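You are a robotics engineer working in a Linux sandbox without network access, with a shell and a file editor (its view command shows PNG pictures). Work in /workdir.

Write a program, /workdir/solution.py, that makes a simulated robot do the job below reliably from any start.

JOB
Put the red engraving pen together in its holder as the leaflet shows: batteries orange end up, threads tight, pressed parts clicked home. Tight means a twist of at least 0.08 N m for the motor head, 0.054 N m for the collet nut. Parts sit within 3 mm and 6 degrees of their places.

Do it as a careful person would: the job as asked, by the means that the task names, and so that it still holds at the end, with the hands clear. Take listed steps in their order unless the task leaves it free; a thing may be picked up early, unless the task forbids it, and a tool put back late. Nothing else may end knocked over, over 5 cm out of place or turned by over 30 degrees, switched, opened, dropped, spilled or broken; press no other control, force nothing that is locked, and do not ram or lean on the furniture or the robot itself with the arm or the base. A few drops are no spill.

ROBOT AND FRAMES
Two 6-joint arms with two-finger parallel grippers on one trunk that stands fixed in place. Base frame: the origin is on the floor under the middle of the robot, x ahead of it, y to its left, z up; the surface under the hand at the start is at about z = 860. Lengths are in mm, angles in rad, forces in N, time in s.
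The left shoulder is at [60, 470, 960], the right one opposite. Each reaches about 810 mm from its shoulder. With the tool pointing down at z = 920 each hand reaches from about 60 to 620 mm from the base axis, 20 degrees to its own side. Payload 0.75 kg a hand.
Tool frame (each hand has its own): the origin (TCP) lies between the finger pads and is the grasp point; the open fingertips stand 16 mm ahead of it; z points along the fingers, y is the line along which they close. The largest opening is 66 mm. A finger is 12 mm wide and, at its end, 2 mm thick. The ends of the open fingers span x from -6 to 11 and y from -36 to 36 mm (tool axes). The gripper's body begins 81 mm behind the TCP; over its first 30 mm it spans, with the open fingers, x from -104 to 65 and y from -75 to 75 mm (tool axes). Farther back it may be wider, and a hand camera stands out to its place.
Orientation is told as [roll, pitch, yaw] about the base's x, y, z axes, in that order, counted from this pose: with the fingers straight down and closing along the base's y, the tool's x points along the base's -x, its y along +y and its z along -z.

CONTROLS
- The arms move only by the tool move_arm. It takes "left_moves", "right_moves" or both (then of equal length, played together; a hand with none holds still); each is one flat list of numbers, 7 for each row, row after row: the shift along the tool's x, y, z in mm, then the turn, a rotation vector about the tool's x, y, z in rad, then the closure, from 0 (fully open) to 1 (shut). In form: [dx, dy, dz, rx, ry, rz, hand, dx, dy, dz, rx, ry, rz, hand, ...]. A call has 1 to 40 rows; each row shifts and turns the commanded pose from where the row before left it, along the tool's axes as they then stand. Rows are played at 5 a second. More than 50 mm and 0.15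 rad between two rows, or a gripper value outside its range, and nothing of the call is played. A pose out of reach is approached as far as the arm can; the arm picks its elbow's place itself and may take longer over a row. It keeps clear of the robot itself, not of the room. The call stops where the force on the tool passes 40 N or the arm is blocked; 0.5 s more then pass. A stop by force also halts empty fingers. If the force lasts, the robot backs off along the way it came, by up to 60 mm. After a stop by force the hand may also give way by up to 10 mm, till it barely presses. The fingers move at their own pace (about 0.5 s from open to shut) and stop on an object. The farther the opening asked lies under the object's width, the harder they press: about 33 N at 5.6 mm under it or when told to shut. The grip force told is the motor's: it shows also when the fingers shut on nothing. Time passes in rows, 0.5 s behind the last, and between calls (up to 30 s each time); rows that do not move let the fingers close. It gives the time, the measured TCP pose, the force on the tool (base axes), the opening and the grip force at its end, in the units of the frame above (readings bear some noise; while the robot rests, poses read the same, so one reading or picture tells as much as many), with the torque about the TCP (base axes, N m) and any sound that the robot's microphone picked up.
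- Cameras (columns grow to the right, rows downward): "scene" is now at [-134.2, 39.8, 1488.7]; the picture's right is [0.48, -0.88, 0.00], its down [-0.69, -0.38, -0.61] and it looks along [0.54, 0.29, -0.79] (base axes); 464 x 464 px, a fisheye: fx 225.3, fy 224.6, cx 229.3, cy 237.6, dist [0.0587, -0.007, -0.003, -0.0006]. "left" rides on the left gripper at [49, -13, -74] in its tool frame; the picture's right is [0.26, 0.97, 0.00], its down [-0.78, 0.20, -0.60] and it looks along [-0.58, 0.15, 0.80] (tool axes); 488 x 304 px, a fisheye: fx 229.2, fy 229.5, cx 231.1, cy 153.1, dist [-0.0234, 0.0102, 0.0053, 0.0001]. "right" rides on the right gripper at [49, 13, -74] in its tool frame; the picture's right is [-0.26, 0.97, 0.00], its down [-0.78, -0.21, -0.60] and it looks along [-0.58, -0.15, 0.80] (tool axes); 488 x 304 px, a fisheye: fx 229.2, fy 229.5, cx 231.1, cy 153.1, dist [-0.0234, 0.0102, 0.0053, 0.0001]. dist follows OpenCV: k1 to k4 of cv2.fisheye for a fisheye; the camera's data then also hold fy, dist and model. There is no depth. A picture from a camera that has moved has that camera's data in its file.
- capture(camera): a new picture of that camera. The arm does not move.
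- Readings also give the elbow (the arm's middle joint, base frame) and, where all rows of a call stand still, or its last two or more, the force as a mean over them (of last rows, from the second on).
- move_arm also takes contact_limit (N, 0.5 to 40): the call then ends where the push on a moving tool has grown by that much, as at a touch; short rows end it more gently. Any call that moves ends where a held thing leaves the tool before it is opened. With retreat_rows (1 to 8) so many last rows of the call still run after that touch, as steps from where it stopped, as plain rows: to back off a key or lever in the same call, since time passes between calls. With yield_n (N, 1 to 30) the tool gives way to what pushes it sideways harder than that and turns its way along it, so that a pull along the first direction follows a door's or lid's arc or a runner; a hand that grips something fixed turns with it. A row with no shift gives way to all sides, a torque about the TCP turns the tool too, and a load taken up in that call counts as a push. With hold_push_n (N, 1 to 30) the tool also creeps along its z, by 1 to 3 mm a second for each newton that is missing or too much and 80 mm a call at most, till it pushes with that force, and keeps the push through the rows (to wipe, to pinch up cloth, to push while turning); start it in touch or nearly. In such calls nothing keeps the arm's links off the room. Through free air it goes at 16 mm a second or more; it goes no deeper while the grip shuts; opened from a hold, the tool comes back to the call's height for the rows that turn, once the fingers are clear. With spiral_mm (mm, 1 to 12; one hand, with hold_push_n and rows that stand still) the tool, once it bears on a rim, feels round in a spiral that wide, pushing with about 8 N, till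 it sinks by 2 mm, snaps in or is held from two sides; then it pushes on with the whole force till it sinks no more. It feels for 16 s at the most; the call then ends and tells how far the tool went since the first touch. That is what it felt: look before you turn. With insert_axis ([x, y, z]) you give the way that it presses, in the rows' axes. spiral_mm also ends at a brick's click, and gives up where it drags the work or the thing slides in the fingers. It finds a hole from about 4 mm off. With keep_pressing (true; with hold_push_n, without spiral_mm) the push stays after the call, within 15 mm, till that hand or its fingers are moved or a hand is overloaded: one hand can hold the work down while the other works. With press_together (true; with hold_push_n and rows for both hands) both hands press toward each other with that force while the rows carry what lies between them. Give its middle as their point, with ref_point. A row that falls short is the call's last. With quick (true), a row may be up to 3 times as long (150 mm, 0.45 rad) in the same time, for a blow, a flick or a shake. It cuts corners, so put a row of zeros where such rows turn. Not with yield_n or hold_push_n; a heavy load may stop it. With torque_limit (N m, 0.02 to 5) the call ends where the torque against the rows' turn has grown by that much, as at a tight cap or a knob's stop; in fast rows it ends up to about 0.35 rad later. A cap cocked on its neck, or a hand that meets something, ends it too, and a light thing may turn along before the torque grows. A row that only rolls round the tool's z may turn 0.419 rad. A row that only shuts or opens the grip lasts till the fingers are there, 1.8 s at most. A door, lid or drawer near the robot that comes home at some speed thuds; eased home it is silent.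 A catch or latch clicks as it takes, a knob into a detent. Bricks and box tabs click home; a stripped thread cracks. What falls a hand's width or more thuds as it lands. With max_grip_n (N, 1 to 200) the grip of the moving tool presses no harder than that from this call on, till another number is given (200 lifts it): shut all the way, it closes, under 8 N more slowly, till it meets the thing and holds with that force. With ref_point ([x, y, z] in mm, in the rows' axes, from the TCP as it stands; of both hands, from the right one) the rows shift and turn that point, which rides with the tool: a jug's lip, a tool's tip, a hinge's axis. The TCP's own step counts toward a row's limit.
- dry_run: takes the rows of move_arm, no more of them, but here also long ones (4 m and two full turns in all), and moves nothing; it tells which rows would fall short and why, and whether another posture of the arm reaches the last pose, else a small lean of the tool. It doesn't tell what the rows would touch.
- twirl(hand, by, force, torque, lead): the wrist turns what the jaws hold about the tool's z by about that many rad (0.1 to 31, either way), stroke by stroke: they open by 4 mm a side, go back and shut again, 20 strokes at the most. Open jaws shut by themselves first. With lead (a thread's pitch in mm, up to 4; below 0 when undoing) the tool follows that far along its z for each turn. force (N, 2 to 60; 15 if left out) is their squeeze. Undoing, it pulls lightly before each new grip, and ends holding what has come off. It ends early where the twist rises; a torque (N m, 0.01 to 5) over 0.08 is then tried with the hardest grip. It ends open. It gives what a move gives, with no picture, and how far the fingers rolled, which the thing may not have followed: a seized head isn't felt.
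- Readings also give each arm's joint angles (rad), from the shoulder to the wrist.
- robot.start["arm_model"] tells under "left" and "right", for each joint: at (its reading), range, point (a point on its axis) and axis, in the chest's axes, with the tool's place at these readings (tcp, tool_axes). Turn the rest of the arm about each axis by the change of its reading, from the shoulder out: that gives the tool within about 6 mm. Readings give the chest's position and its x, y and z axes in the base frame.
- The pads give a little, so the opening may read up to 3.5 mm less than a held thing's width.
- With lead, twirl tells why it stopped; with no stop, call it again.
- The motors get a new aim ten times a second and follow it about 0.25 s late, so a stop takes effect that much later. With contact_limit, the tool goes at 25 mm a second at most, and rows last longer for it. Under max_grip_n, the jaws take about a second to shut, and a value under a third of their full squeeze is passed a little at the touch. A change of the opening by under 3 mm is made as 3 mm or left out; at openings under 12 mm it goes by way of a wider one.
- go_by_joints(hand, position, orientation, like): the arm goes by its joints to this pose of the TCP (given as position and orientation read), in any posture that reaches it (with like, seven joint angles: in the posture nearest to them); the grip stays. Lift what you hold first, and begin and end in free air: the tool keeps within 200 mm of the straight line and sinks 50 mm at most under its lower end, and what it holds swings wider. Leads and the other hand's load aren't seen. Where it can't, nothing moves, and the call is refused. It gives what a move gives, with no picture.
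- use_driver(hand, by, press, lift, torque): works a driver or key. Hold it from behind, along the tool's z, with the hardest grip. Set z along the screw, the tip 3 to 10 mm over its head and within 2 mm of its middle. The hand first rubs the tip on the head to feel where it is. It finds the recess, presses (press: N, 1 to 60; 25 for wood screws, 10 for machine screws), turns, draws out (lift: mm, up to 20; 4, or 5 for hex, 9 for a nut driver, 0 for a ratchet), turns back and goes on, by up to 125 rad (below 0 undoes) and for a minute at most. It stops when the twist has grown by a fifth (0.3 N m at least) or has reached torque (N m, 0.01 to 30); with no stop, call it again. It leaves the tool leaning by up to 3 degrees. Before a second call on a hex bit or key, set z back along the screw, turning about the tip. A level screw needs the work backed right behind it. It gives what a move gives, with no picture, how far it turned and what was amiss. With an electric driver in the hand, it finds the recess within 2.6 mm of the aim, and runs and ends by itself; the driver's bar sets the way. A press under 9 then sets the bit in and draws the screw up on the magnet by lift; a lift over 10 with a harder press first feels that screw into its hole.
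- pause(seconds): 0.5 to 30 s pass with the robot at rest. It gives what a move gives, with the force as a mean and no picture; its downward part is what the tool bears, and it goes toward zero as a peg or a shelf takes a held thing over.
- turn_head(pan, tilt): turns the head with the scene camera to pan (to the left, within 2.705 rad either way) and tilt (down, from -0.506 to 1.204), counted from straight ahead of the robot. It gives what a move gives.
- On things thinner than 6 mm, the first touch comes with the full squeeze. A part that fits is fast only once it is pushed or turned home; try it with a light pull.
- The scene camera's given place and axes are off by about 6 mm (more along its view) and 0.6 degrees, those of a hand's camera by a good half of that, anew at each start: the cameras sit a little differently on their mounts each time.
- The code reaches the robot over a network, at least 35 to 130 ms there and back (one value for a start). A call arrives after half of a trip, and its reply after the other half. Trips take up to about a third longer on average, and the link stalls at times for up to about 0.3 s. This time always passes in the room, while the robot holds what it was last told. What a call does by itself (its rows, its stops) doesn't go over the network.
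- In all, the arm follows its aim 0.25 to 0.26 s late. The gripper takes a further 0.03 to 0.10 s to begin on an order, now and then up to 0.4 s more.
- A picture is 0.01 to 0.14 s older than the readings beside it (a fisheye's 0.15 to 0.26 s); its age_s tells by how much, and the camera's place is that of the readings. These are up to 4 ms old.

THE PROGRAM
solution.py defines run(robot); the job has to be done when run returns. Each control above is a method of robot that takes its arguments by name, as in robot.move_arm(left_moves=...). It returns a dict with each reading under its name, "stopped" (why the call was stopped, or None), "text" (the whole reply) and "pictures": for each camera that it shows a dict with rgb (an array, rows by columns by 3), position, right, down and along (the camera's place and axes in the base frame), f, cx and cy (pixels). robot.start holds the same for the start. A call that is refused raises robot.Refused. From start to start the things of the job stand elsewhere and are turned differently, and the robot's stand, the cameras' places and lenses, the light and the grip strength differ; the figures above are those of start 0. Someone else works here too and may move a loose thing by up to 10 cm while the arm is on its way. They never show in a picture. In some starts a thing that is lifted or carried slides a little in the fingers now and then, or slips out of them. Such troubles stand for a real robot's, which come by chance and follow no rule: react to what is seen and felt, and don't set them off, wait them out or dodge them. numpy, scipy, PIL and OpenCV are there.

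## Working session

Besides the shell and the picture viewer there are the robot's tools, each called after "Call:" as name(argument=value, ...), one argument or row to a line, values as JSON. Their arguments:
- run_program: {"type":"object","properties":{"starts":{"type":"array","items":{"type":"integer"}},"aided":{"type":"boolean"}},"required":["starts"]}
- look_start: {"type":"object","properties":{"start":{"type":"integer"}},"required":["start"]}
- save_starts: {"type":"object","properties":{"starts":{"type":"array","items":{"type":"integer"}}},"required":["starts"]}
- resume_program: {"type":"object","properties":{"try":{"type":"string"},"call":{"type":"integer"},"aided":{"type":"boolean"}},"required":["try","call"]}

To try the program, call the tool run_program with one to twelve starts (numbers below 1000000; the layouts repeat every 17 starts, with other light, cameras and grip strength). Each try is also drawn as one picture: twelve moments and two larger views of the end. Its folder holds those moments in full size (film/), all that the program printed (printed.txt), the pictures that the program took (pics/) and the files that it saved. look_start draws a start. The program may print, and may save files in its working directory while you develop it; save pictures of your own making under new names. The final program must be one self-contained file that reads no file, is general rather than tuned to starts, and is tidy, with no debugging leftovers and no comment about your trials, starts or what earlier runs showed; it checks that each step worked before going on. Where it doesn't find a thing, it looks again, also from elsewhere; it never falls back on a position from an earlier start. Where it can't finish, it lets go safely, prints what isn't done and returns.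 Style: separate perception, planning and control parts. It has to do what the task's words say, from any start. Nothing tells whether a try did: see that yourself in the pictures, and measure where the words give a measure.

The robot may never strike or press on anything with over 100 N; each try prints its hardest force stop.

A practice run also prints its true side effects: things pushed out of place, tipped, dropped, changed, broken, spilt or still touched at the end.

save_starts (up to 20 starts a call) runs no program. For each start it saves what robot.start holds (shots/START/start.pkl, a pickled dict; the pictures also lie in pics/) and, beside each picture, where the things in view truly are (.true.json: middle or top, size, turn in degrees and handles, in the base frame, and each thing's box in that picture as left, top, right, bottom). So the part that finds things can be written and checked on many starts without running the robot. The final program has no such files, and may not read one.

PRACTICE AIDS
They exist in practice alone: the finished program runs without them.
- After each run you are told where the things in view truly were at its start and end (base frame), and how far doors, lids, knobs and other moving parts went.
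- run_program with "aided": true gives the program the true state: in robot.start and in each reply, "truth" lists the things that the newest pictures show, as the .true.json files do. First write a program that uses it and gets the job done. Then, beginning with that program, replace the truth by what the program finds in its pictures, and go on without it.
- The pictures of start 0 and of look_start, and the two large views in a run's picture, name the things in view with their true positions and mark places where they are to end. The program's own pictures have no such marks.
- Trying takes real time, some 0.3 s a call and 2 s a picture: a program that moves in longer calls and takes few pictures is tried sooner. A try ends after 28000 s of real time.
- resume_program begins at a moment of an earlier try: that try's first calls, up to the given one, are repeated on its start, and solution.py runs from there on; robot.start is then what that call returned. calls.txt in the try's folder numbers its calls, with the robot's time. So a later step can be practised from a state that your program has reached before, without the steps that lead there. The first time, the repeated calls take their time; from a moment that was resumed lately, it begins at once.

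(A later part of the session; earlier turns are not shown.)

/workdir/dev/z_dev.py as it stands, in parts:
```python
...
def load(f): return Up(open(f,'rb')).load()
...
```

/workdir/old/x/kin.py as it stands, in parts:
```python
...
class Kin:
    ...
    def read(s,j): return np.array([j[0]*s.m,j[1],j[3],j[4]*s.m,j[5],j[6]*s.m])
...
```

```bash
cd /workdir && python - <<'E'
import pickle,numpy as np
L=pickle.load(open('runs/057_start92/log.pkl','rb'))
for n,name,kw,d in L:
    if 542<=n<=552 and 'left_position' in d:
        mv=np.array(kw.get('left_moves',[])).reshape(-1,7)
        print(n,name,len(mv),np.round(mv[:,:6].sum(0),2) if len(mv) else '',d['left_position'],d['left_joint angles'],d['left_contact_force'],d['left_grip_width'])
E
for f in runs/05[457]_start*/printed.txt; do grep -hoE "sink \[[^]]*\]" $f | tr -d '[]' | awk -v f=$f '$4>2{print f,$0}'; done
```

```text
542 go_by_joints 0  [406.8, 47.2, 1109.4] [1.127, 0.422, 0.0, 1.016, -0.737, 1.384, 1.056] [-4.1, 10.1, -4.4] 65.9
543 move_arm 1 [0. 0. 0. 0. 0. 0.] [406.4, 47.0, 1109.8] [1.129, 0.426, 0.0, 1.011, -0.74, 1.389, 1.058] [-3.9, 9.2, -4.2] 27.7
544 move_arm 6 [ 1.906e+01 -3.460e+00  1.948e+01 -1.000e-02 -0.000e+00  1.000e-02] [407.6, 45.2, 1085.3] [1.129, 0.424, 0.0, 1.098, -0.752, 1.326, 1.115] [1.1, -3.0, 2.2] 27.7
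545 pause 0  [407.5, 45.3, 1084.9] [1.129, 0.424, 0.0, 1.098, -0.754, 1.326, 1.115] [0.9, -2.4, 2.7] 27.7
547 move_arm 8 [27.88 -4.42 25.29 -0.03 -0.   -0.03] [407.4, 44.3, 1050.5] [1.136, 0.449, 0.0, 1.178, -0.791, 1.283, 1.23] [0.3, -1.3, 2.6] 27.7
548 move_arm 2 [ 2.31 -0.07  1.93  0.    0.    0.  ] [407.0, 44.3, 1047.0] [1.136, 0.449, 0.0, 1.189, -0.792, 1.276, 1.237] [-0.5, -1.5, 3.9] 27.7
549 move_arm 2 [ 1.7  -0.12  1.49  0.    0.    0.  ] [406.6, 45.7, 1039.4] [1.138, 0.449, 0.0, 1.215, -0.799, 1.262, 1.253] [1.4, -3.6, 2.7] 27.7
550 move_arm 1 [0. 0. 0. 0. 0. 0.] [406.3, 45.5, 1039.6] [1.14, 0.449, 0.0, 1.216, -0.806, 1.262, 1.253] [-1.7, 3.7, 0.2] 21.6
551 move_arm 18 [ 4.95 -0.44  6.29  1.32 -0.05  1.3 ] [405.8, 45.4, 1041.3] [1.117, 0.375, 0.0, 1.318, -0.763, 1.121, 1.129] [-2.3, 5.4, -1.9] 12.6
552 move_arm 1 [-0.15  0.38  0.12 -0.   -0.   -0.  ] [405.8, 45.8, 1041.3] [1.117, 0.375, 0.0, 1.318, -0.763, 1.124, 1.131] [-2.2, 4.6, -2.2] 12.6
runs/054_start60/printed.txt sink 2.2 0.  2.7
runs/054_start60/printed.txt sink 0.6 0.8 2.4
runs/054_start61/printed.txt sink 1.1 0.2 3.8
runs/054_start61/printed.txt sink 1.1 0.1 2.6
runs/054_start62/printed.txt sink  1.  -0.6  3.3
runs/054_start62/printed.txt sink -0.5 -0.4  2.8
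runs/054_start62/printed.txt sink 0.2 0.2 3.5
runs/054_start62/printed.txt sink  1.  -1.1  3.4
runs/054_start73/printed.txt sink 0.1 0.8 3.1
runs/055_start83/printed.txt sink  0.1 -2.   4.5
runs/055_start83/printed.txt sink  1.  -1.5  4.4
runs/055_start83/printed.txt sink 1.5 1.2 4.3
runs/055_start83/printed.txt sink  0.2 -0.1  2.5
runs/055_start84/printed.txt sink -0.3 -0.7  4. 
runs/055_start85/printed.txt sink  1.2 -0.5  5.2
runs/055_start85/printed.txt sink  0.3 -0.1  2.5
runs/055_start85/printed.txt sink  1.2 -0.9  3.5
runs/055_start89/printed.txt sink 0.7 0.5 4.4
runs/055_start89/printed.txt sink -0.7 -2.2  6.7
runs/055_start91/printed.txt sink 0.7 0.3 2.3
runs/055_start91/printed.txt sink  0.1 -1.4  2.1
runs/055_start91/printed.txt sink  0.1 -0.   2.3
runs/055_start92/printed.txt sink -0.   0.4  3.9
runs/055_start97/printed.txt sink  0.  -0.   2.2
runs/055_start97/printed.txt sink  1.1 -0.7  3.4
runs/055_start98/printed.txt sink -0.4  1.2  2.8
runs/055_start98/printed.txt sink 1.  1.2 3.4
runs/055_start99/printed.txt sink  0.2 -0.1  3.2
runs/057_start60/printed.txt sink 1.5 0.9 3.8
runs/057_start73/printed.txt sink 0.4 0.8 2.7
runs/057_start73/printed.txt sink 1.1 0.2 2.9
runs/057_start73/printed.txt sink 1.6 1.1 3.1
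runs/057_start83/printed.txt sink -0.3  0.3  3.3
runs/057_start83/printed.txt sink  0.7  1.1 12. 
runs/057_start84/printed.txt sink 0.4 0.2 4.5
runs/057_start88/printed.txt sink  2.  -1.8  2.5
runs/057_start89/printed.txt sink -0.4  1.   2.7
runs/057_start89/printed.txt sink 1.8 1.2 5.2
runs/057_start92/printed.txt sink 0.4 0.1 2.8
runs/057_start92/printed.txt sink  0.7 -1.2  6.1
runs/057_start97/printed.txt sink -0.2  0.4  3.3
runs/057_start97/printed.txt sink  0.2 -0.3  4.1
runs/057_start97/printed.txt sink -0.2 -0.7  2.8
```

```bash
cd /workdir && cat > tmp/t41.py <<'E'
import re,sys,glob,numpy as np,collections
st=collections.defaultdict(list)
for f in sorted(glob.glob('runs/05[4-9]_start*/printed.txt')+glob.glob('runs/0[6-9]?_start*/printed.txt')):
    L=open(f).read().split('\n'); k=None
    for i,l in enumerate(L):
        m=re.match(r'== STEP (\d)',l)
        if m: k=int(m[1])
        m=re.match(r'(\d+)-(\d+) sink \[(.*)\]',l)
        if m:
            v=np.array(m[3].split(),float); nx=L[i+1]
            kind='take' if 'set_width' in nx else 'stroke' if 'stroke' in nx or 'move_arm' in nx and 'held' in nx else 'first' if 'align' in L[i-1] else 'deep'
            st[k,kind].append(v[2])
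            if v[2]>4.2: print(f.split('/')[1],k,kind,l)
for k in sorted(st): v=np.array(st[k]); print(k,len(v),'mean %.1f sd %.1f max %.1f min %.1f'%(v.mean(),v.std(),v.max(),v.min()))
E
python tmp/t41.py
```

```text
055_start83 1 take 90-93 sink [ 0.1 -2.   4.5]
055_start83 1 first 115-119 sink [ 1.  -1.5  4.4]
055_start83 4 first 346-351 sink [1.5 1.2 4.3]
055_start85 1 first 120-125 sink [ 1.2 -0.5  5.2]
055_start89 4 deep 338-348 sink [0.7 0.5 4.4]
055_start89 6 take 422-425 sink [-0.7 -2.2  6.7]
056_start84 0 first 63-67 sink [ 0.6 -0.6  4.6]
056_start84 1 first 116-120 sink [ 1.1 -0.9  5.9]
057_start83 4 deep 367-377 sink [ 0.7  1.1 12. ]
057_start84 7 first 522-526 sink [0.4 0.2 4.5]
057_start89 7 deep 520-525 sink [1.8 1.2 5.2]
057_start92 7 stroke 547-549 sink [ 0.7 -1.2  6.1]
(0, 'deep') 29 mean -1.2 sd 0.3 max -0.7 min -1.8
(0, 'first') 29 mean 0.6 sd 1.3 max 4.6 min -0.7
(0, 'take') 29 mean -0.0 sd 0.6 max 1.8 min -0.7
(1, 'deep') 29 mean -0.6 sd 0.9 max 0.9 min -4.2
(1, 'first') 29 mean 0.7 sd 1.6 max 5.9 min -0.7
(1, 'take') 29 mean 0.5 sd 1.1 max 4.5 min -0.5
(2, 'deep') 29 mean -0.6 sd 0.8 max 0.9 min -3.6
(2, 'first') 30 mean -0.2 sd 1.6 max 1.9 min -8.1
(2, 'take') 29 mean 0.4 sd 0.6 max 2.1 min -0.6
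(3, 'first') 49 mean 0.1 sd 0.8 max 3.5 min -0.9
(3, 'stroke') 38 mean -0.4 sd 0.7 max 3.3 min -1.2
(3, 'take') 29 mean 0.4 sd 0.8 max 2.7 min -0.7
(4, 'deep') 20 mean 1.0 sd 2.9 max 12.0 min -0.7
(4, 'first') 20 mean 0.8 sd 1.4 max 4.3 min -0.5
(4, 'take') 22 mean 0.4 sd 0.8 max 2.8 min -0.6
(5, 'deep') 20 mean -1.2 sd 0.3 max -0.6 min -1.7
(5, 'first') 20 mean 0.4 sd 0.9 max 2.7 min -0.6
(5, 'take') 20 mean -0.1 sd 0.4 max 1.0 min -0.5
(6, 'deep') 20 mean -1.5 sd 0.7 max 0.1 min -2.7
(6, 'first') 26 mean -0.7 sd 2.6 max 3.5 min -7.1
(6, 'take') 20 mean 0.7 sd 1.7 max 6.7 min -0.7
(7, 'deep') 23 mean 0.1 sd 2.1 max 5.2 min -3.8
(7, 'first') 54 mean 0.7 sd 1.9 max 4.5 min -5.4
(7, 'stroke') 32 mean -0.3 sd 1.5 max 6.1 min -1.6
(7, 'take') 20 mean 0.7 sd 0.5 max 1.8 min -0.2
(8, 'deep') 22 mean -0.7 sd 1.1 max 0.4 min -4.1
(8, 'first') 21 mean -0.0 sd 1.8 max 2.8 min -6.1
(8, 'take') 22 mean 0.3 sd 0.7 max 1.8 min -0.9
```

```bash
cd /workdir && ./pr 57_83 200 | sed -n '/STEP 4/,/STEP 5/p' | cut -c1-200 | head -30; python - <<'E'
import pickle,numpy as np
np.set_printoptions(suppress=True,linewidth=200)
L=pickle.load(open('runs/057_start83/log.pkl','rb'))
for n,name,kw,d in L:
    if 362<=n<=380 and 'left_position' in d:
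        s='left' if 'left_moves' in kw else 'right'
        mv=np.array(kw.get(s+'_moves',[])).reshape(-1,7)
        print(n,name,len(mv),np.round(mv[:,:3].sum(0),1) if len(mv) else '',d[s+'_position'],d[s+'_joint angles'],d[s+'_contact_force'],d[s+'_grip_width'])
E
```

```text
== STEP 4 sleeve call 336 t=565 real 833
336-336 grasp right t45 h-10 part-tilt 45
339-341 look sleeve 0.64 r:0.52/0.64[-0.3 -0. -1.7] mv0.5/0.2
342-343 align [0.6 0.4 0.5]
343-345 sink [0.2 0.1 0.4]
345-347 set_width width 20.0
347-349 look sleeve 0.47 r:0.45/0.47[0.1 0. -0.2] mv0.5/0.6
350-350 seating t45 h46
354-357 look sleeve 0.53 l:0.49/0.55[0.8 -0.8 2. ] r:0.53/0.51[-0.4 0.2 0.6] mv0.3/0.2 rel[2.6 -0.3 97.8] lean1.1
358-361 look sleeve 0.42 l:0.50/0.44[-0.1 -0.2 0.3] r:0.55/0.40[0.4 0.2 -0.3] mv0.3/0.4 rel[-1.8 -1. 51. ] lean0.3
361-363 align [-0.1 0.2 -0.1]
363-367 sink [0.3 -0.1 -0.3]
367-377 sink [0.7 1.1 12. ]
381-384 look sleeve 0.59 l:0.49/0.47[0.1 -0.1 -0.2] r:0.65/0.66[0.5 0.1 0.1] mv0.2/0.1 rel[0.1 -0.2 15.9] lean0.1
 TRUE rubber gr [455.0, -10.0] y-27 t0 z[983.0, 1011.0]; assembly [455.0, -10.0] y-91 t0 z[869.0, 911.0];
== STEP 5 nose ring call 384 t=629 real 911
362 move_arm 9 [ 3.  -0.2  1.2] [450.6, -12.3, 1038.5] [0.876, 0.37, 0.0, 1.326, -0.056, 0.668, -0.028] [1.3, 2.0, 2.3] 24.6
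363 move_arm 9 [ 0.4 -0.5  0.6] [451.3, -12.6, 1037.9] [0.876, 0.37, 0.0, 1.33, -0.059, 0.663, -0.023] [1.0, 0.9, 2.0] 24.6
364 move_arm 2 [2.1 0.2 2.1] [451.0, -12.3, 1035.6] [0.876, 0.37, 0.0, 1.339, -0.058, 0.653, -0.023] [0.5, 0.5, 2.9] 24.6
365 move_arm 2 [1.6 0.2 1.6] [450.6, -12.4, 1033.5] [0.876, 0.37, 0.0, 1.346, -0.058, 0.644, -0.024] [0.2, 1.5, 3.2] 24.6
366 move_arm 2 [1.4 0.2 1.6] [451.1, -11.9, 1031.3] [0.876, 0.374, 0.0, 1.346, -0.058, 0.641, -0.024] [-0.7, 0.1, 3.3] 24.6
367 move_arm 2 [0.7 0.1 0.4] [450.9, -12.3, 1030.1] [0.876, 0.374, 0.0, 1.349, -0.058, 0.639, -0.024] [0.9, 1.6, 2.0] 24.6
368 move_arm 2 [3.5 0.4 3.5] [451.7, -11.4, 1026.6] [0.874, 0.377, 0.0, 1.356, -0.058, 0.625, -0.024] [0.0, 0.8, 3.7] 24.6
369 move_arm 2 [2.9 0.3 1.9] [450.4, -12.5, 1020.7] [0.874, 0.377, 0.0, 1.374, -0.058, 0.611, -0.024] [1.0, 0.4, 3.1] 24.6
370 move_arm 2 [4.  0.4 4.3] [450.7, -12.2, 1017.1] [0.874, 0.38, 0.0, 1.386, -0.058, 0.593, -0.024] [-0.3, 0.3, 3.1] 24.6
371 move_arm 2 [2.6 0.3 2.5] [450.8, -11.9, 1013.9] [0.874, 0.384, 0.0, 1.391, -0.059, 0.585, -0.023] [0.4, 0.7, 3.2] 24.6
372 move_arm 2 [2.4 0.2 2.1] [450.9, -11.9, 1010.3] [0.874, 0.387, 0.0, 1.398, -0.059, 0.576, -0.021] [0.7, 0.1, 3.1] 24.6
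373 move_arm 2 [1.7 0.2 1.4] [450.9, -12.4, 1008.0] [0.874, 0.387, 0.0, 1.405, -0.061, 0.569, -0.017] [-0.2, 0.4, 3.2] 24.6
374 move_arm 2 [0.1 0.  0.2] [451.0, -12.3, 1008.0] [0.874, 0.387, 0.0, 1.405, -0.063, 0.567, -0.017] [-1.3, 0.1, 4.1] 24.6
375 move_arm 2 [5.2 0.5 3.7] [451.2, -11.9, 1007.7] [0.874, 0.387, 0.0, 1.408, -0.061, 0.559, -0.019] [2.7, 3.1, 7.5] 24.6
376 move_arm 2 [5.2 0.5 3.7] [451.4, -12.0, 1007.7] [0.874, 0.387, 0.0, 1.408, -0.059, 0.559, -0.023] [0.1, 0.0, 9.0] 24.6
377 move_arm 2 [5.2 0.5 3.7] [450.5, -13.0, 994.9] [0.876, 0.401, 0.0, 1.415, -0.066, 0.562, -0.01] [0.7, 0.1, 5.6] 24.6
378 move_arm 1 [-14.4  -0.9  -9.5] [450.3, -12.5, 995.4] [0.874, 0.401, 0.0, 1.414, -0.059, 0.564, -0.017] [-3.7, -4.1, -2.2] 24.6
379 move_arm 1 [0. 0. 0.] [451.1, -13.2, 996.1] [0.871, 0.401, 0.0, 1.414, -0.051, 0.564, -0.028] [-4.0, -3.7, -1.1] 39.7
380 move_arm 13 [-53.7  -6.9 -53.8] [452.2, -12.7, 1060.6] [0.871, 0.377, 0.0, 1.23, -0.037, 0.78, -0.04] [0.8, 0.4, -3.9] 39.7
```

```bash
cd /workdir && grep -h "leant" runs/0[3-5]*/printed.txt | cut -c1-260 | sort | uniq -c | sort -rn | head; grep -l "leant" runs/0[3-5]*/printed.txt | tail -5; echo; cat runs/05[4-7]*/printed.txt | grep -E '^  !\[' | sed -E 's/^  !\[[0-9]+ //; s/[0-9.]+/N/g' | cut -c1-170 | sort | uniq -c | sort -rn | head -20;  cat runs/05[4-7]*/printed.txt | grep REFUSED | sed -E 's/[0-9.]+/N/g' | cut -c1-200 | sort | uniq -c | sort -rn | head
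```

```text
      1   ![263 move_arm] the left wrist leant on something, up to 5 N | stops so far: 1, the hardest at 40 N
      1   ![260 pause] the left wrist leant on something, up to 6 N | stops so far: 1, the hardest at 40 N
      1   ![259 move_arm] the left wrist leant on something, up to 7 N | stops so far: 1, the hardest at 40 N
      1   ![258 move_arm] the left wrist leant on something, up to 6 N | stops so far: 1, the hardest at 40 N
      1   ![257 move_arm] the left wrist leant on something, up to 5 N | stops so far: 1, the hardest at 40 N
      1   ![256 move_arm] the left wrist leant on something, up to 4 N | stops so far: 1, the hardest at 40 N
      1   ![255 move_arm] the left wrist leant on something, up to 4 N | stops so far: 1, the hardest at 40 N
      1   ![254 move_arm] the left wrist leant on something, up to 6 N | stops so far: 1, the hardest at 40 N
      1   ![253 move_arm] the left wrist leant on something, up to 6 N | stops so far: 1, the hardest at 40 N
      1   ![252 move_arm] the left wrist leant on something, up to 6 N | stops so far: 1, the hardest at 40 N
runs/050_start59/printed.txt

     60 move_arm] heard: snap
      1 move_arm] stopped in row N (left hand): the held thing left the tool; the commanded pose is now the measured one
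      1 go_by_joints] stopped (right hand): the held thing left the tool; the commanded pose is now the measured one
      1 go_by_joints] heard: thud | stopped (right hand): the held thing left the tool; the commanded pose is now the measured one
     37   REFUSED N go_by_joints it found no way there; nothing moved
```

```bash
cd /workdir && cat dev/b_model.py
```

```text
# ======================================================================================================
# Models of the things
# ======================================================================================================

def stations(length, spacing):
    """Evenly spread fractions of a line, as a column."""
    n = max(2, int(round(length / spacing)))
    return ((np.arange(n) + .5) / n)[:, None]


class Hull:
    """A convex solid that hides things and is in the way.  `lines` pair the corners whose edges show."""

    def __init__(self, corners, lines=()):
        self.corners, self.lines = np.array(corners, float), lines
        self.planes = np.unique(ConvexHull(self.corners).equations.round(6), axis=0)

    def edges(self, eye):
        lines = [(self.corners[i], self.corners[j] - self.corners[i]) for i, j in self.lines]
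        return [(start + line * stations(norm(line), 15), unit(line) + 0 * stations(norm(line), 15), 1.)
                for start, line in lines]

    def hides(self, points, eye, grow):
        height = points @ self.planes[:, :3].T + self.planes[:, 3] - grow
        rate = (eye - points) @ self.planes[:, :3].T + 1e-9
        crossing = -height / rate
        return (np.where(rate < 0, crossing, 0).max(1).clip(0) < np.where(rate > 0, crossing, 1).min(1).clip(None, 1))

    def distance(self, points):
        return (points @ self.planes[:, :3].T + self.planes[:, 3]).max(1)

    def surface(self, spacing):
        """Points over the solid's skin, for clearance checks."""
        hull = ConvexHull(self.corners)
        points = [self.corners]
        for a, b, c in self.corners[hull.simplices]:
            n = int(max(norm(a - b), norm(b - c), norm(c - a)) / spacing) + 1
            points.append([a + (b - a) * i / n + (c - a) * j / n for i in range(n + 1) for j in range(n + 1 - i)])
        points = np.vstack(points)
        return points[np.sort(np.unique(np.round(points / spacing * 1.5), axis=0, return_index=True)[1])]


class Box(Hull):
    """A box whose edges may be rounded; a rounded edge shows only where it bounds the outline."""

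    def __init__(self, low, high, fillet=0., spacing=5., trust=1., foot=1.):
        super().__init__(list(itertools.product(*zip(low, high))))
        self.low, self.high = np.array(low, float), np.array(high, float)
        self.fillet, self.spacing, self.trust, self.foot = fillet, spacing, trust, foot

    def edges(self, eye):
        found = []
        for a, i, j in itertools.product(range(3) if self.trust else (), (-1, 1), (-1, 1)):
            b, c = (a + 1) % 3, (a + 2) % 3
            start, along = self.low.copy(), np.eye(3)[a]
            start[b] = self.high[b] if i > 0 else self.low[b]
            start[c] = self.high[c] if j > 0 else self.low[c]
            trust = self.trust * (self.foot if a != 2 and start[2] == self.low[2] else 1)
            view = eye - start
            faces = int(view[b] * i > 0) + int(view[c] * j > 0)
            if not trust or faces == 0 or (faces == 2 and self.fillet):
                continue
            out = unit(np.array([-view[c], view[b]]))
            start[[b, c]] += self.fillet * (out * np.sign(out @ [i, j]) - [i, j])
            length = self.high[a] - self.low[a] - 2 * self.fillet
            points = start + along * (self.fillet + length * stations(length, self.spacing))
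            found.append((points, np.tile(along, (len(points), 1)), trust))
        return found

    def hides(self, points, eye, grow):
        return super().hides(points, eye, grow - 0.45 * self.fillet * (grow < 0))

    def distance(self, points):
        beyond = np.maximum(self.low - points, points - self.high)
        return norm(beyond.clip(0)) + beyond.max(1).clip(None, 0)


class Round:
    """A turned solid about an upright axis: bands (z0, r0, z1, r1), and rims (z, r) that show as circles."""

    def __init__(self, bands, rims, at=(0, 0, 0), spacing=2.5, trust=1., clear=False):
        self.bands, self.rims, self.at = bands, rims, np.array(at, float)
        self.spacing, self.trust, self.clear = spacing, trust, clear

    def edges(self, eye):
        eye = eye - self.at
        found = []
        for z0, r0, z1, r1 in self.bands:
            grazing = (r0 + (r1 - r0) / (z1 - z0) * (eye[2] - z0)) / (norm(eye[:2]) + 1e-9)
            for a in heading(eye) + np.arccos(grazing) * np.array([-1, 1]) if abs(grazing) < 1 else ():
                start = np.array([r0 * np.cos(a), r0 * np.sin(a), z0])
                line = np.array([r1 * np.cos(a), r1 * np.sin(a), z1]) - start
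                points = self.at + start + line * stations(norm(line), self.spacing)
                found.append((points, np.tile(unit(line), (len(points), 1)), self.trust))
        for z, r in self.rims:
            a = heading(eye) + 2 * np.pi * stations(2 * np.pi * max(r, 3), self.spacing)[:, 0]
            points = self.at + np.c_[r * np.cos(a), r * np.sin(a), z + 0 * a]
            found.append((points, np.c_[-np.sin(a), np.cos(a), 0 * a], self.trust * .5))
        return found

    def hides(self, points, eye, grow):
        sight, points = eye - points + 1e-9, points - self.at
        hidden = np.zeros(len(points), bool)
        for z0, r0, z1, r1 in () if self.clear else self.bands:
            ends = (np.array([[z0 - grow], [z1 + grow]]) - points[:, 2]) / sight[:, 2]
            first, last = ends.min(0).clip(0), ends.max(0).clip(None, 1)
            taper = (r1 - r0) / (z1 - z0)
            radius, widening = r0 + grow + taper * (points[:, 2] - z0), taper * sight[:, 2]
            a = (sight[:, :2] ** 2).sum(1) - widening ** 2
            b = (points[:, :2] * sight[:, :2]).sum(1) - radius * widening
            c = (points[:, :2] ** 2).sum(1) - radius ** 2
            t = np.array([first, last, np.clip(-b / a.clip(1e-9), first, last)])
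            hidden |= (last > first) & (((a * t + 2 * b) * t + c).min(0) < 0)
        return hidden

    def distance(self, points):
        points = points - self.at
        radius, z = norm(points[:, :2]), points[:, 2]
        beyond = np.array([[radius - max(r0, r1), np.maximum(z0 - z, z - z1)] for z0, r0, z1, r1 in self.bands])
        return (np.linalg.norm(beyond.clip(0), axis=1) + beyond.max(1).clip(None, 0)).min(0)

    def surface(self, spacing):
        a = np.arange(8) * np.pi / 4
        return self.at + np.vstack([np.c_[r * np.cos(a), r * np.sin(a), z + 0 * a] for z0, r0, z1, r1 in self.bands
                                    for z, r in np.linspace([z0, r0], [z1, r1], int((z1 - z0) / spacing) + 2)])


class Squashed:
    """A round solid that is pressed to an oval along a level direction."""

    def __init__(self, shape, azimuth, share):
        self.shape, self.scale = shape, rot_z(azimuth) @ np.diag([share, 1, 1]) @ rot_z(-azimuth)
        self.back = np.linalg.inv(self.scale)

    def edges(self, eye):
        return [(points @ self.scale, unit(tangents @ self.scale), trust)
                for points, tangents, trust in self.shape.edges(eye @ self.back)]

    def hides(self, points, eye, grow):
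        return self.shape.hides(points @ self.back, eye @ self.back, grow)

    def distance(self, points):
        return self.shape.distance(points @ self.back)


class Body:
    """A rigid thing.  `place` is its pose in the frame of what carries it: a hand, a body or nothing."""
    plainness = 1.

    def __init__(self, name, shapes, place=np.eye(4), carrier=None):
        self.name, self.shapes, self.place, self.carrier = name, shapes, place, carrier

    @property
    def pose(self):
        return self.place if self.carrier is None else self.carrier.pose @ self.place

    def put(self, T, carrier):
        self.place = T if carrier is None else inverse(carrier.pose) @ T
        self.carrier = carrier

    def rides_on(self, other):
        return self is other or self.carrier is other or (isinstance(self.carrier, Body) and self.carrier.rides_on(other))

    def point(self, height):
        return apply(self.pose, UP * height)

    def distance(self, points):
        local = apply(inverse(self.pose), points)
        return np.min([shape.distance(local) for shape in self.shapes], 0)


TABLE_Z = 860.
BOARD_TOP = 9.

# The board's frame lies on the table under its middle; each part's frame lies in the middle of its foot.
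BOARD = [Box((-89, -177.2, 0), (89, 177.2, BOARD_TOP), spacing=12, trust=.3),
         Box((-26.5, 72, BOARD_TOP), (69, 171.5, 22.7), spacing=8, trust=.5, foot=.5),
         Round([(0, 7.95, 16, 7.95)], [(0, 7.95), (16, 7.95)], at=(-39.9, -91.7, BOARD_TOP), spacing=4),
         Round([(0, 8.8, 7.8, 8.8)], [(0, 8.8), (7.8, 8.8)], at=(45, -152.7, BOARD_TOP), spacing=5, trust=.5),
         Round([(0, 6.6, 7.8, 6.6)], [(0, 6.6), (7.8, 6.6)], at=(-40, -152.5, BOARD_TOP), spacing=5, trust=.5)]
HOLDER = [Box((-44.5, -44.5, 0), (44.5, 44.5, 12), fillet=2, foot=.3),
          Box((-18.85, -18.85, 12), (18.85, 18.85, 41.9), spacing=4, foot=.5),
          Box((-11.35, -11.35, 41.85), (11.35, 11.35, 41.9), spacing=4, foot=0)]
HOLDER_AT = (20, 0, BOARD_TOP)
LEAFLET = [Hull([(x, y, z) for x, z in ((-97, 0), (38, 265), (97, 0)) for y in (-210, 210)],
                [(0, 1), (0, 2), (1, 3), (2, 3), (1, 5)])]
BACKDROP = [Box((250, -900, 0), (600, 600, 450), trust=0)]


# Shades are the log of a colour over the board's: its green, then its red and its blue less the green.
WOOD, YELLOW, BLACK, GLASS = (0, 0, 0), (.13, .02, -.67), (-1.25, -.04, .15), (.1, -.14, .2)
RED, ORANGE, GREEN = (-1.05, .78, .08), (-.73, .54, -.28), (-1.1, -.2, -.2)
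STEEL, BRASS = (-.36, 0, .07), (-.62, .17, -.7)


class Part(Body):
    """A part of the pen: its model, its shades at some heights, and its place on the board if it has one."""
    CELL = [Round([(0, 5.05, 42.8, 5.05)], [(0, 5.05), (30.8, 5.05), (42.8, 5.05)])], {20: GREEN, 8: GREEN, 37: ORANGE}
    KINDS = {
        'barrel': ([Box((-10.8, -10.8, 0), (10.8, 10.8, 86), fillet=2.5, spacing=3),
                    Round([(86, 8.05, 95.8, 8.05)], [(95.8, 8.05), (95.8, 6.3)], spacing=2)],
                   {48: RED, 5: RED}, (48.15, 93.8, 9)),
        'first battery': (*CELL, (48.3, 148.8, 9)),
        'second battery': (*CELL, (-6.6, 148.8, 9)),
        'motor head': ([Round([(0, 11.4, 16, 11.4), (16, 9.45, 43, 9.45), (43, 3.5, 66, 3.5)],
                              [(0, 11.4), (16, 9.45), (43, 9.1), (66, 3.5)], spacing=2)],
                       {32: STEEL, 8: BLACK, 55: BRASS}, (45, -91.9, 9)),
        'sleeve': ([Round([(0, 12.9, 28, 12.9)], [(0, 12.7), (0, 9.8), (28, 12.7), (28, 9.8)])], {14: BLACK}, None),
        'nose ring': ([Round([(0, 12.7, 5, 12.7), (5, 12.7, 9, 10.45)], [(0, 12.7), (9, 10.45), (9, 3.65)], spacing=2)],
                      {3: RED}, (-59.7, 55, 9)),
        'burr': ([Round([(0, 1.17, 38, 1.17)], [(0, 1.17), (18.5, 1.17), (21.5, 1.17)], spacing=1.5)],
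                 {25: STEEL}, (-39.9, -91.7, 14)),
        'collet nut': ([Round([(0, 6.9, 12, 6.9), (12, 6.9, 15.5, 5)], [(0, 6.9), (15.5, 5)], spacing=1.5)],
                       {7: BRASS}, (-63.5, 112, 9)),
        'cap': ([Round([(0, 10, 44, 10), (44, 10, 46.3, 8)], [(0, 10), (46.3, 8)], clear=True),
                 Round([(0, 8, 43.6, 8)], [(0, 8), (43.6, 8)], clear=True)], {23: GLASS, 10: GLASS, 36: GLASS}, None),
    }

    def __init__(self, name):
        self.whole, self.shades, self.home = self.KINDS[name]
        super().__init__(name, self.whole)
        self.skin = np.vstack([shape.surface(8) for shape in self.whole])
        self.radius, _, self.length = self.skin.max(0)
        self.shade, self.square = next(iter(self.shades.values())), isinstance(self.whole[0], Box)
        self.turns = np.arange(0, 360, 90 if self.square else 10) * DEG
        self.clear = self.shade is GLASS
        self.plainness = .45 if self.clear else .6 if self.radius < 2 else 1.

    @property
    def middle(self):
        return self.point(self.length / 2)

    @property
    def top(self):
        return apply(self.pose, self.skin)[:, 2].max()

    def reversed(self, T):
        """The pose in which the part's ends have changed places."""
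        return T @ pose(UP * self.length, rot_x(np.pi))

    def symmetries(self):
        """The frames, in its own, in which the part is just the same."""
        frames = [pose(R=rot_z(turn)) for turn in self.turns]
        return frames + [self.reversed(frame) for frame in frames if self.name == 'sleeve']

    def squash(self, direction, width):
        """Notes that the part is pressed to that width along the direction."""
        self.shapes = [Squashed(self.whole[0], heading(direction @ self.pose[:3, :3]), min(1., width / 2 / self.radius))]

    def stances(self, placed=False):
        """For standing and for lying: the height of the part's middle, and its poses with that above the origin.

        These are the poses that look different, or with `placed` those in which a hand may set it down.
        """
        turns = range(0, 360, 30) if placed else range(0, 90, 15 if self.square else 90)
        standing = [pose(R=rot_z(a * DEG)) for a in turns]
        lying = [pose(UP * self.radius, rot_z(a * DEG) @ rot_y(np.pi / 2)) @ pose(-UP * self.length / 2)
                 for a in range(0, 360, 30 if placed else 12)]
        return ([(self.length / 2, standing)] * bool(self.length < 10 * self.radius)
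                + [(self.radius, lying)] * bool(placed or self.length > 1.5 * self.radius))


class Gripper:
    """The shape of a hand in its tool frame."""
    TIP = np.array([3.8, 0, 15.4])
    FINGER = Hull([(-.7, 0, 15.4), (8.3, 0, 15.4), (-.7, 2.6, 15.4), (8.9, 2.6, 15.4), (-26, 7, -52), (19, 6.5, -48),
                   (20, 26, -39), (-22, 26, -39)])
    KNUCKLE = Box((-29, 7, -72), (29, 32, -42), trust=0)
    # Edges of one finger that its own camera sees: start, end, number of samples, least contrast.
    OUTLINE = [((-.71, .05, 15.37), (8.25, .1, 15.44), 4, 8), ((-.71, .05, 15.37), (-20.13, 5.43, -38.35), 14, 8),
               ((9.33, 3.13, 13.55), (19.22, 23.86, -35.07), 14, 8), ((2.62, 2.08, -1.93), (-14.41, 6.6, -50.12), 10, 1.5),
               ((2.62, 2.08, -1.93), (9.74, 5.56, -37.92), 10, 1.5)]

    def __init__(self, mount):
        x, y, z = mount[:3, 3]
        self.frame = [Box((-32, -76, -103), (24, 76, -70), trust=0), Box((-107, -25, -137), (-30, 25, -85), trust=0),
                      Box((-38, -32, -225), (32, 32, -100), trust=0)]
        self.camera = Box((20, y - 13, z - 22), (x + 19, y + 13, z + 8), trust=0)
        self.frame_skin = np.vstack([box.surface(22) for box in self.frame] + [self.camera.surface(14)])
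        self.finger_skin = np.vstack([self.FINGER.surface(6), self.KNUCKLE.surface(16)])

    @staticmethod
    def jaws(width):
        """Frames of the two fingers; the second is mirrored."""
        return [pose((0, side * width / 2, 0), np.diag([1., side, 1.])) for side in (1, -1)]

    def solids(self, T, width, camera=True):
        """The hand's solids with their poses."""
        return ([(shape, T @ jaw) for jaw in self.jaws(width) for shape in (self.FINGER, self.KNUCKLE)]
                + [(shape, T) for shape in self.frame + [self.camera] * camera])

    def fingers_skin(self, width):
        return np.vstack([apply(jaw, self.finger_skin) for jaw in self.jaws(width)])
```

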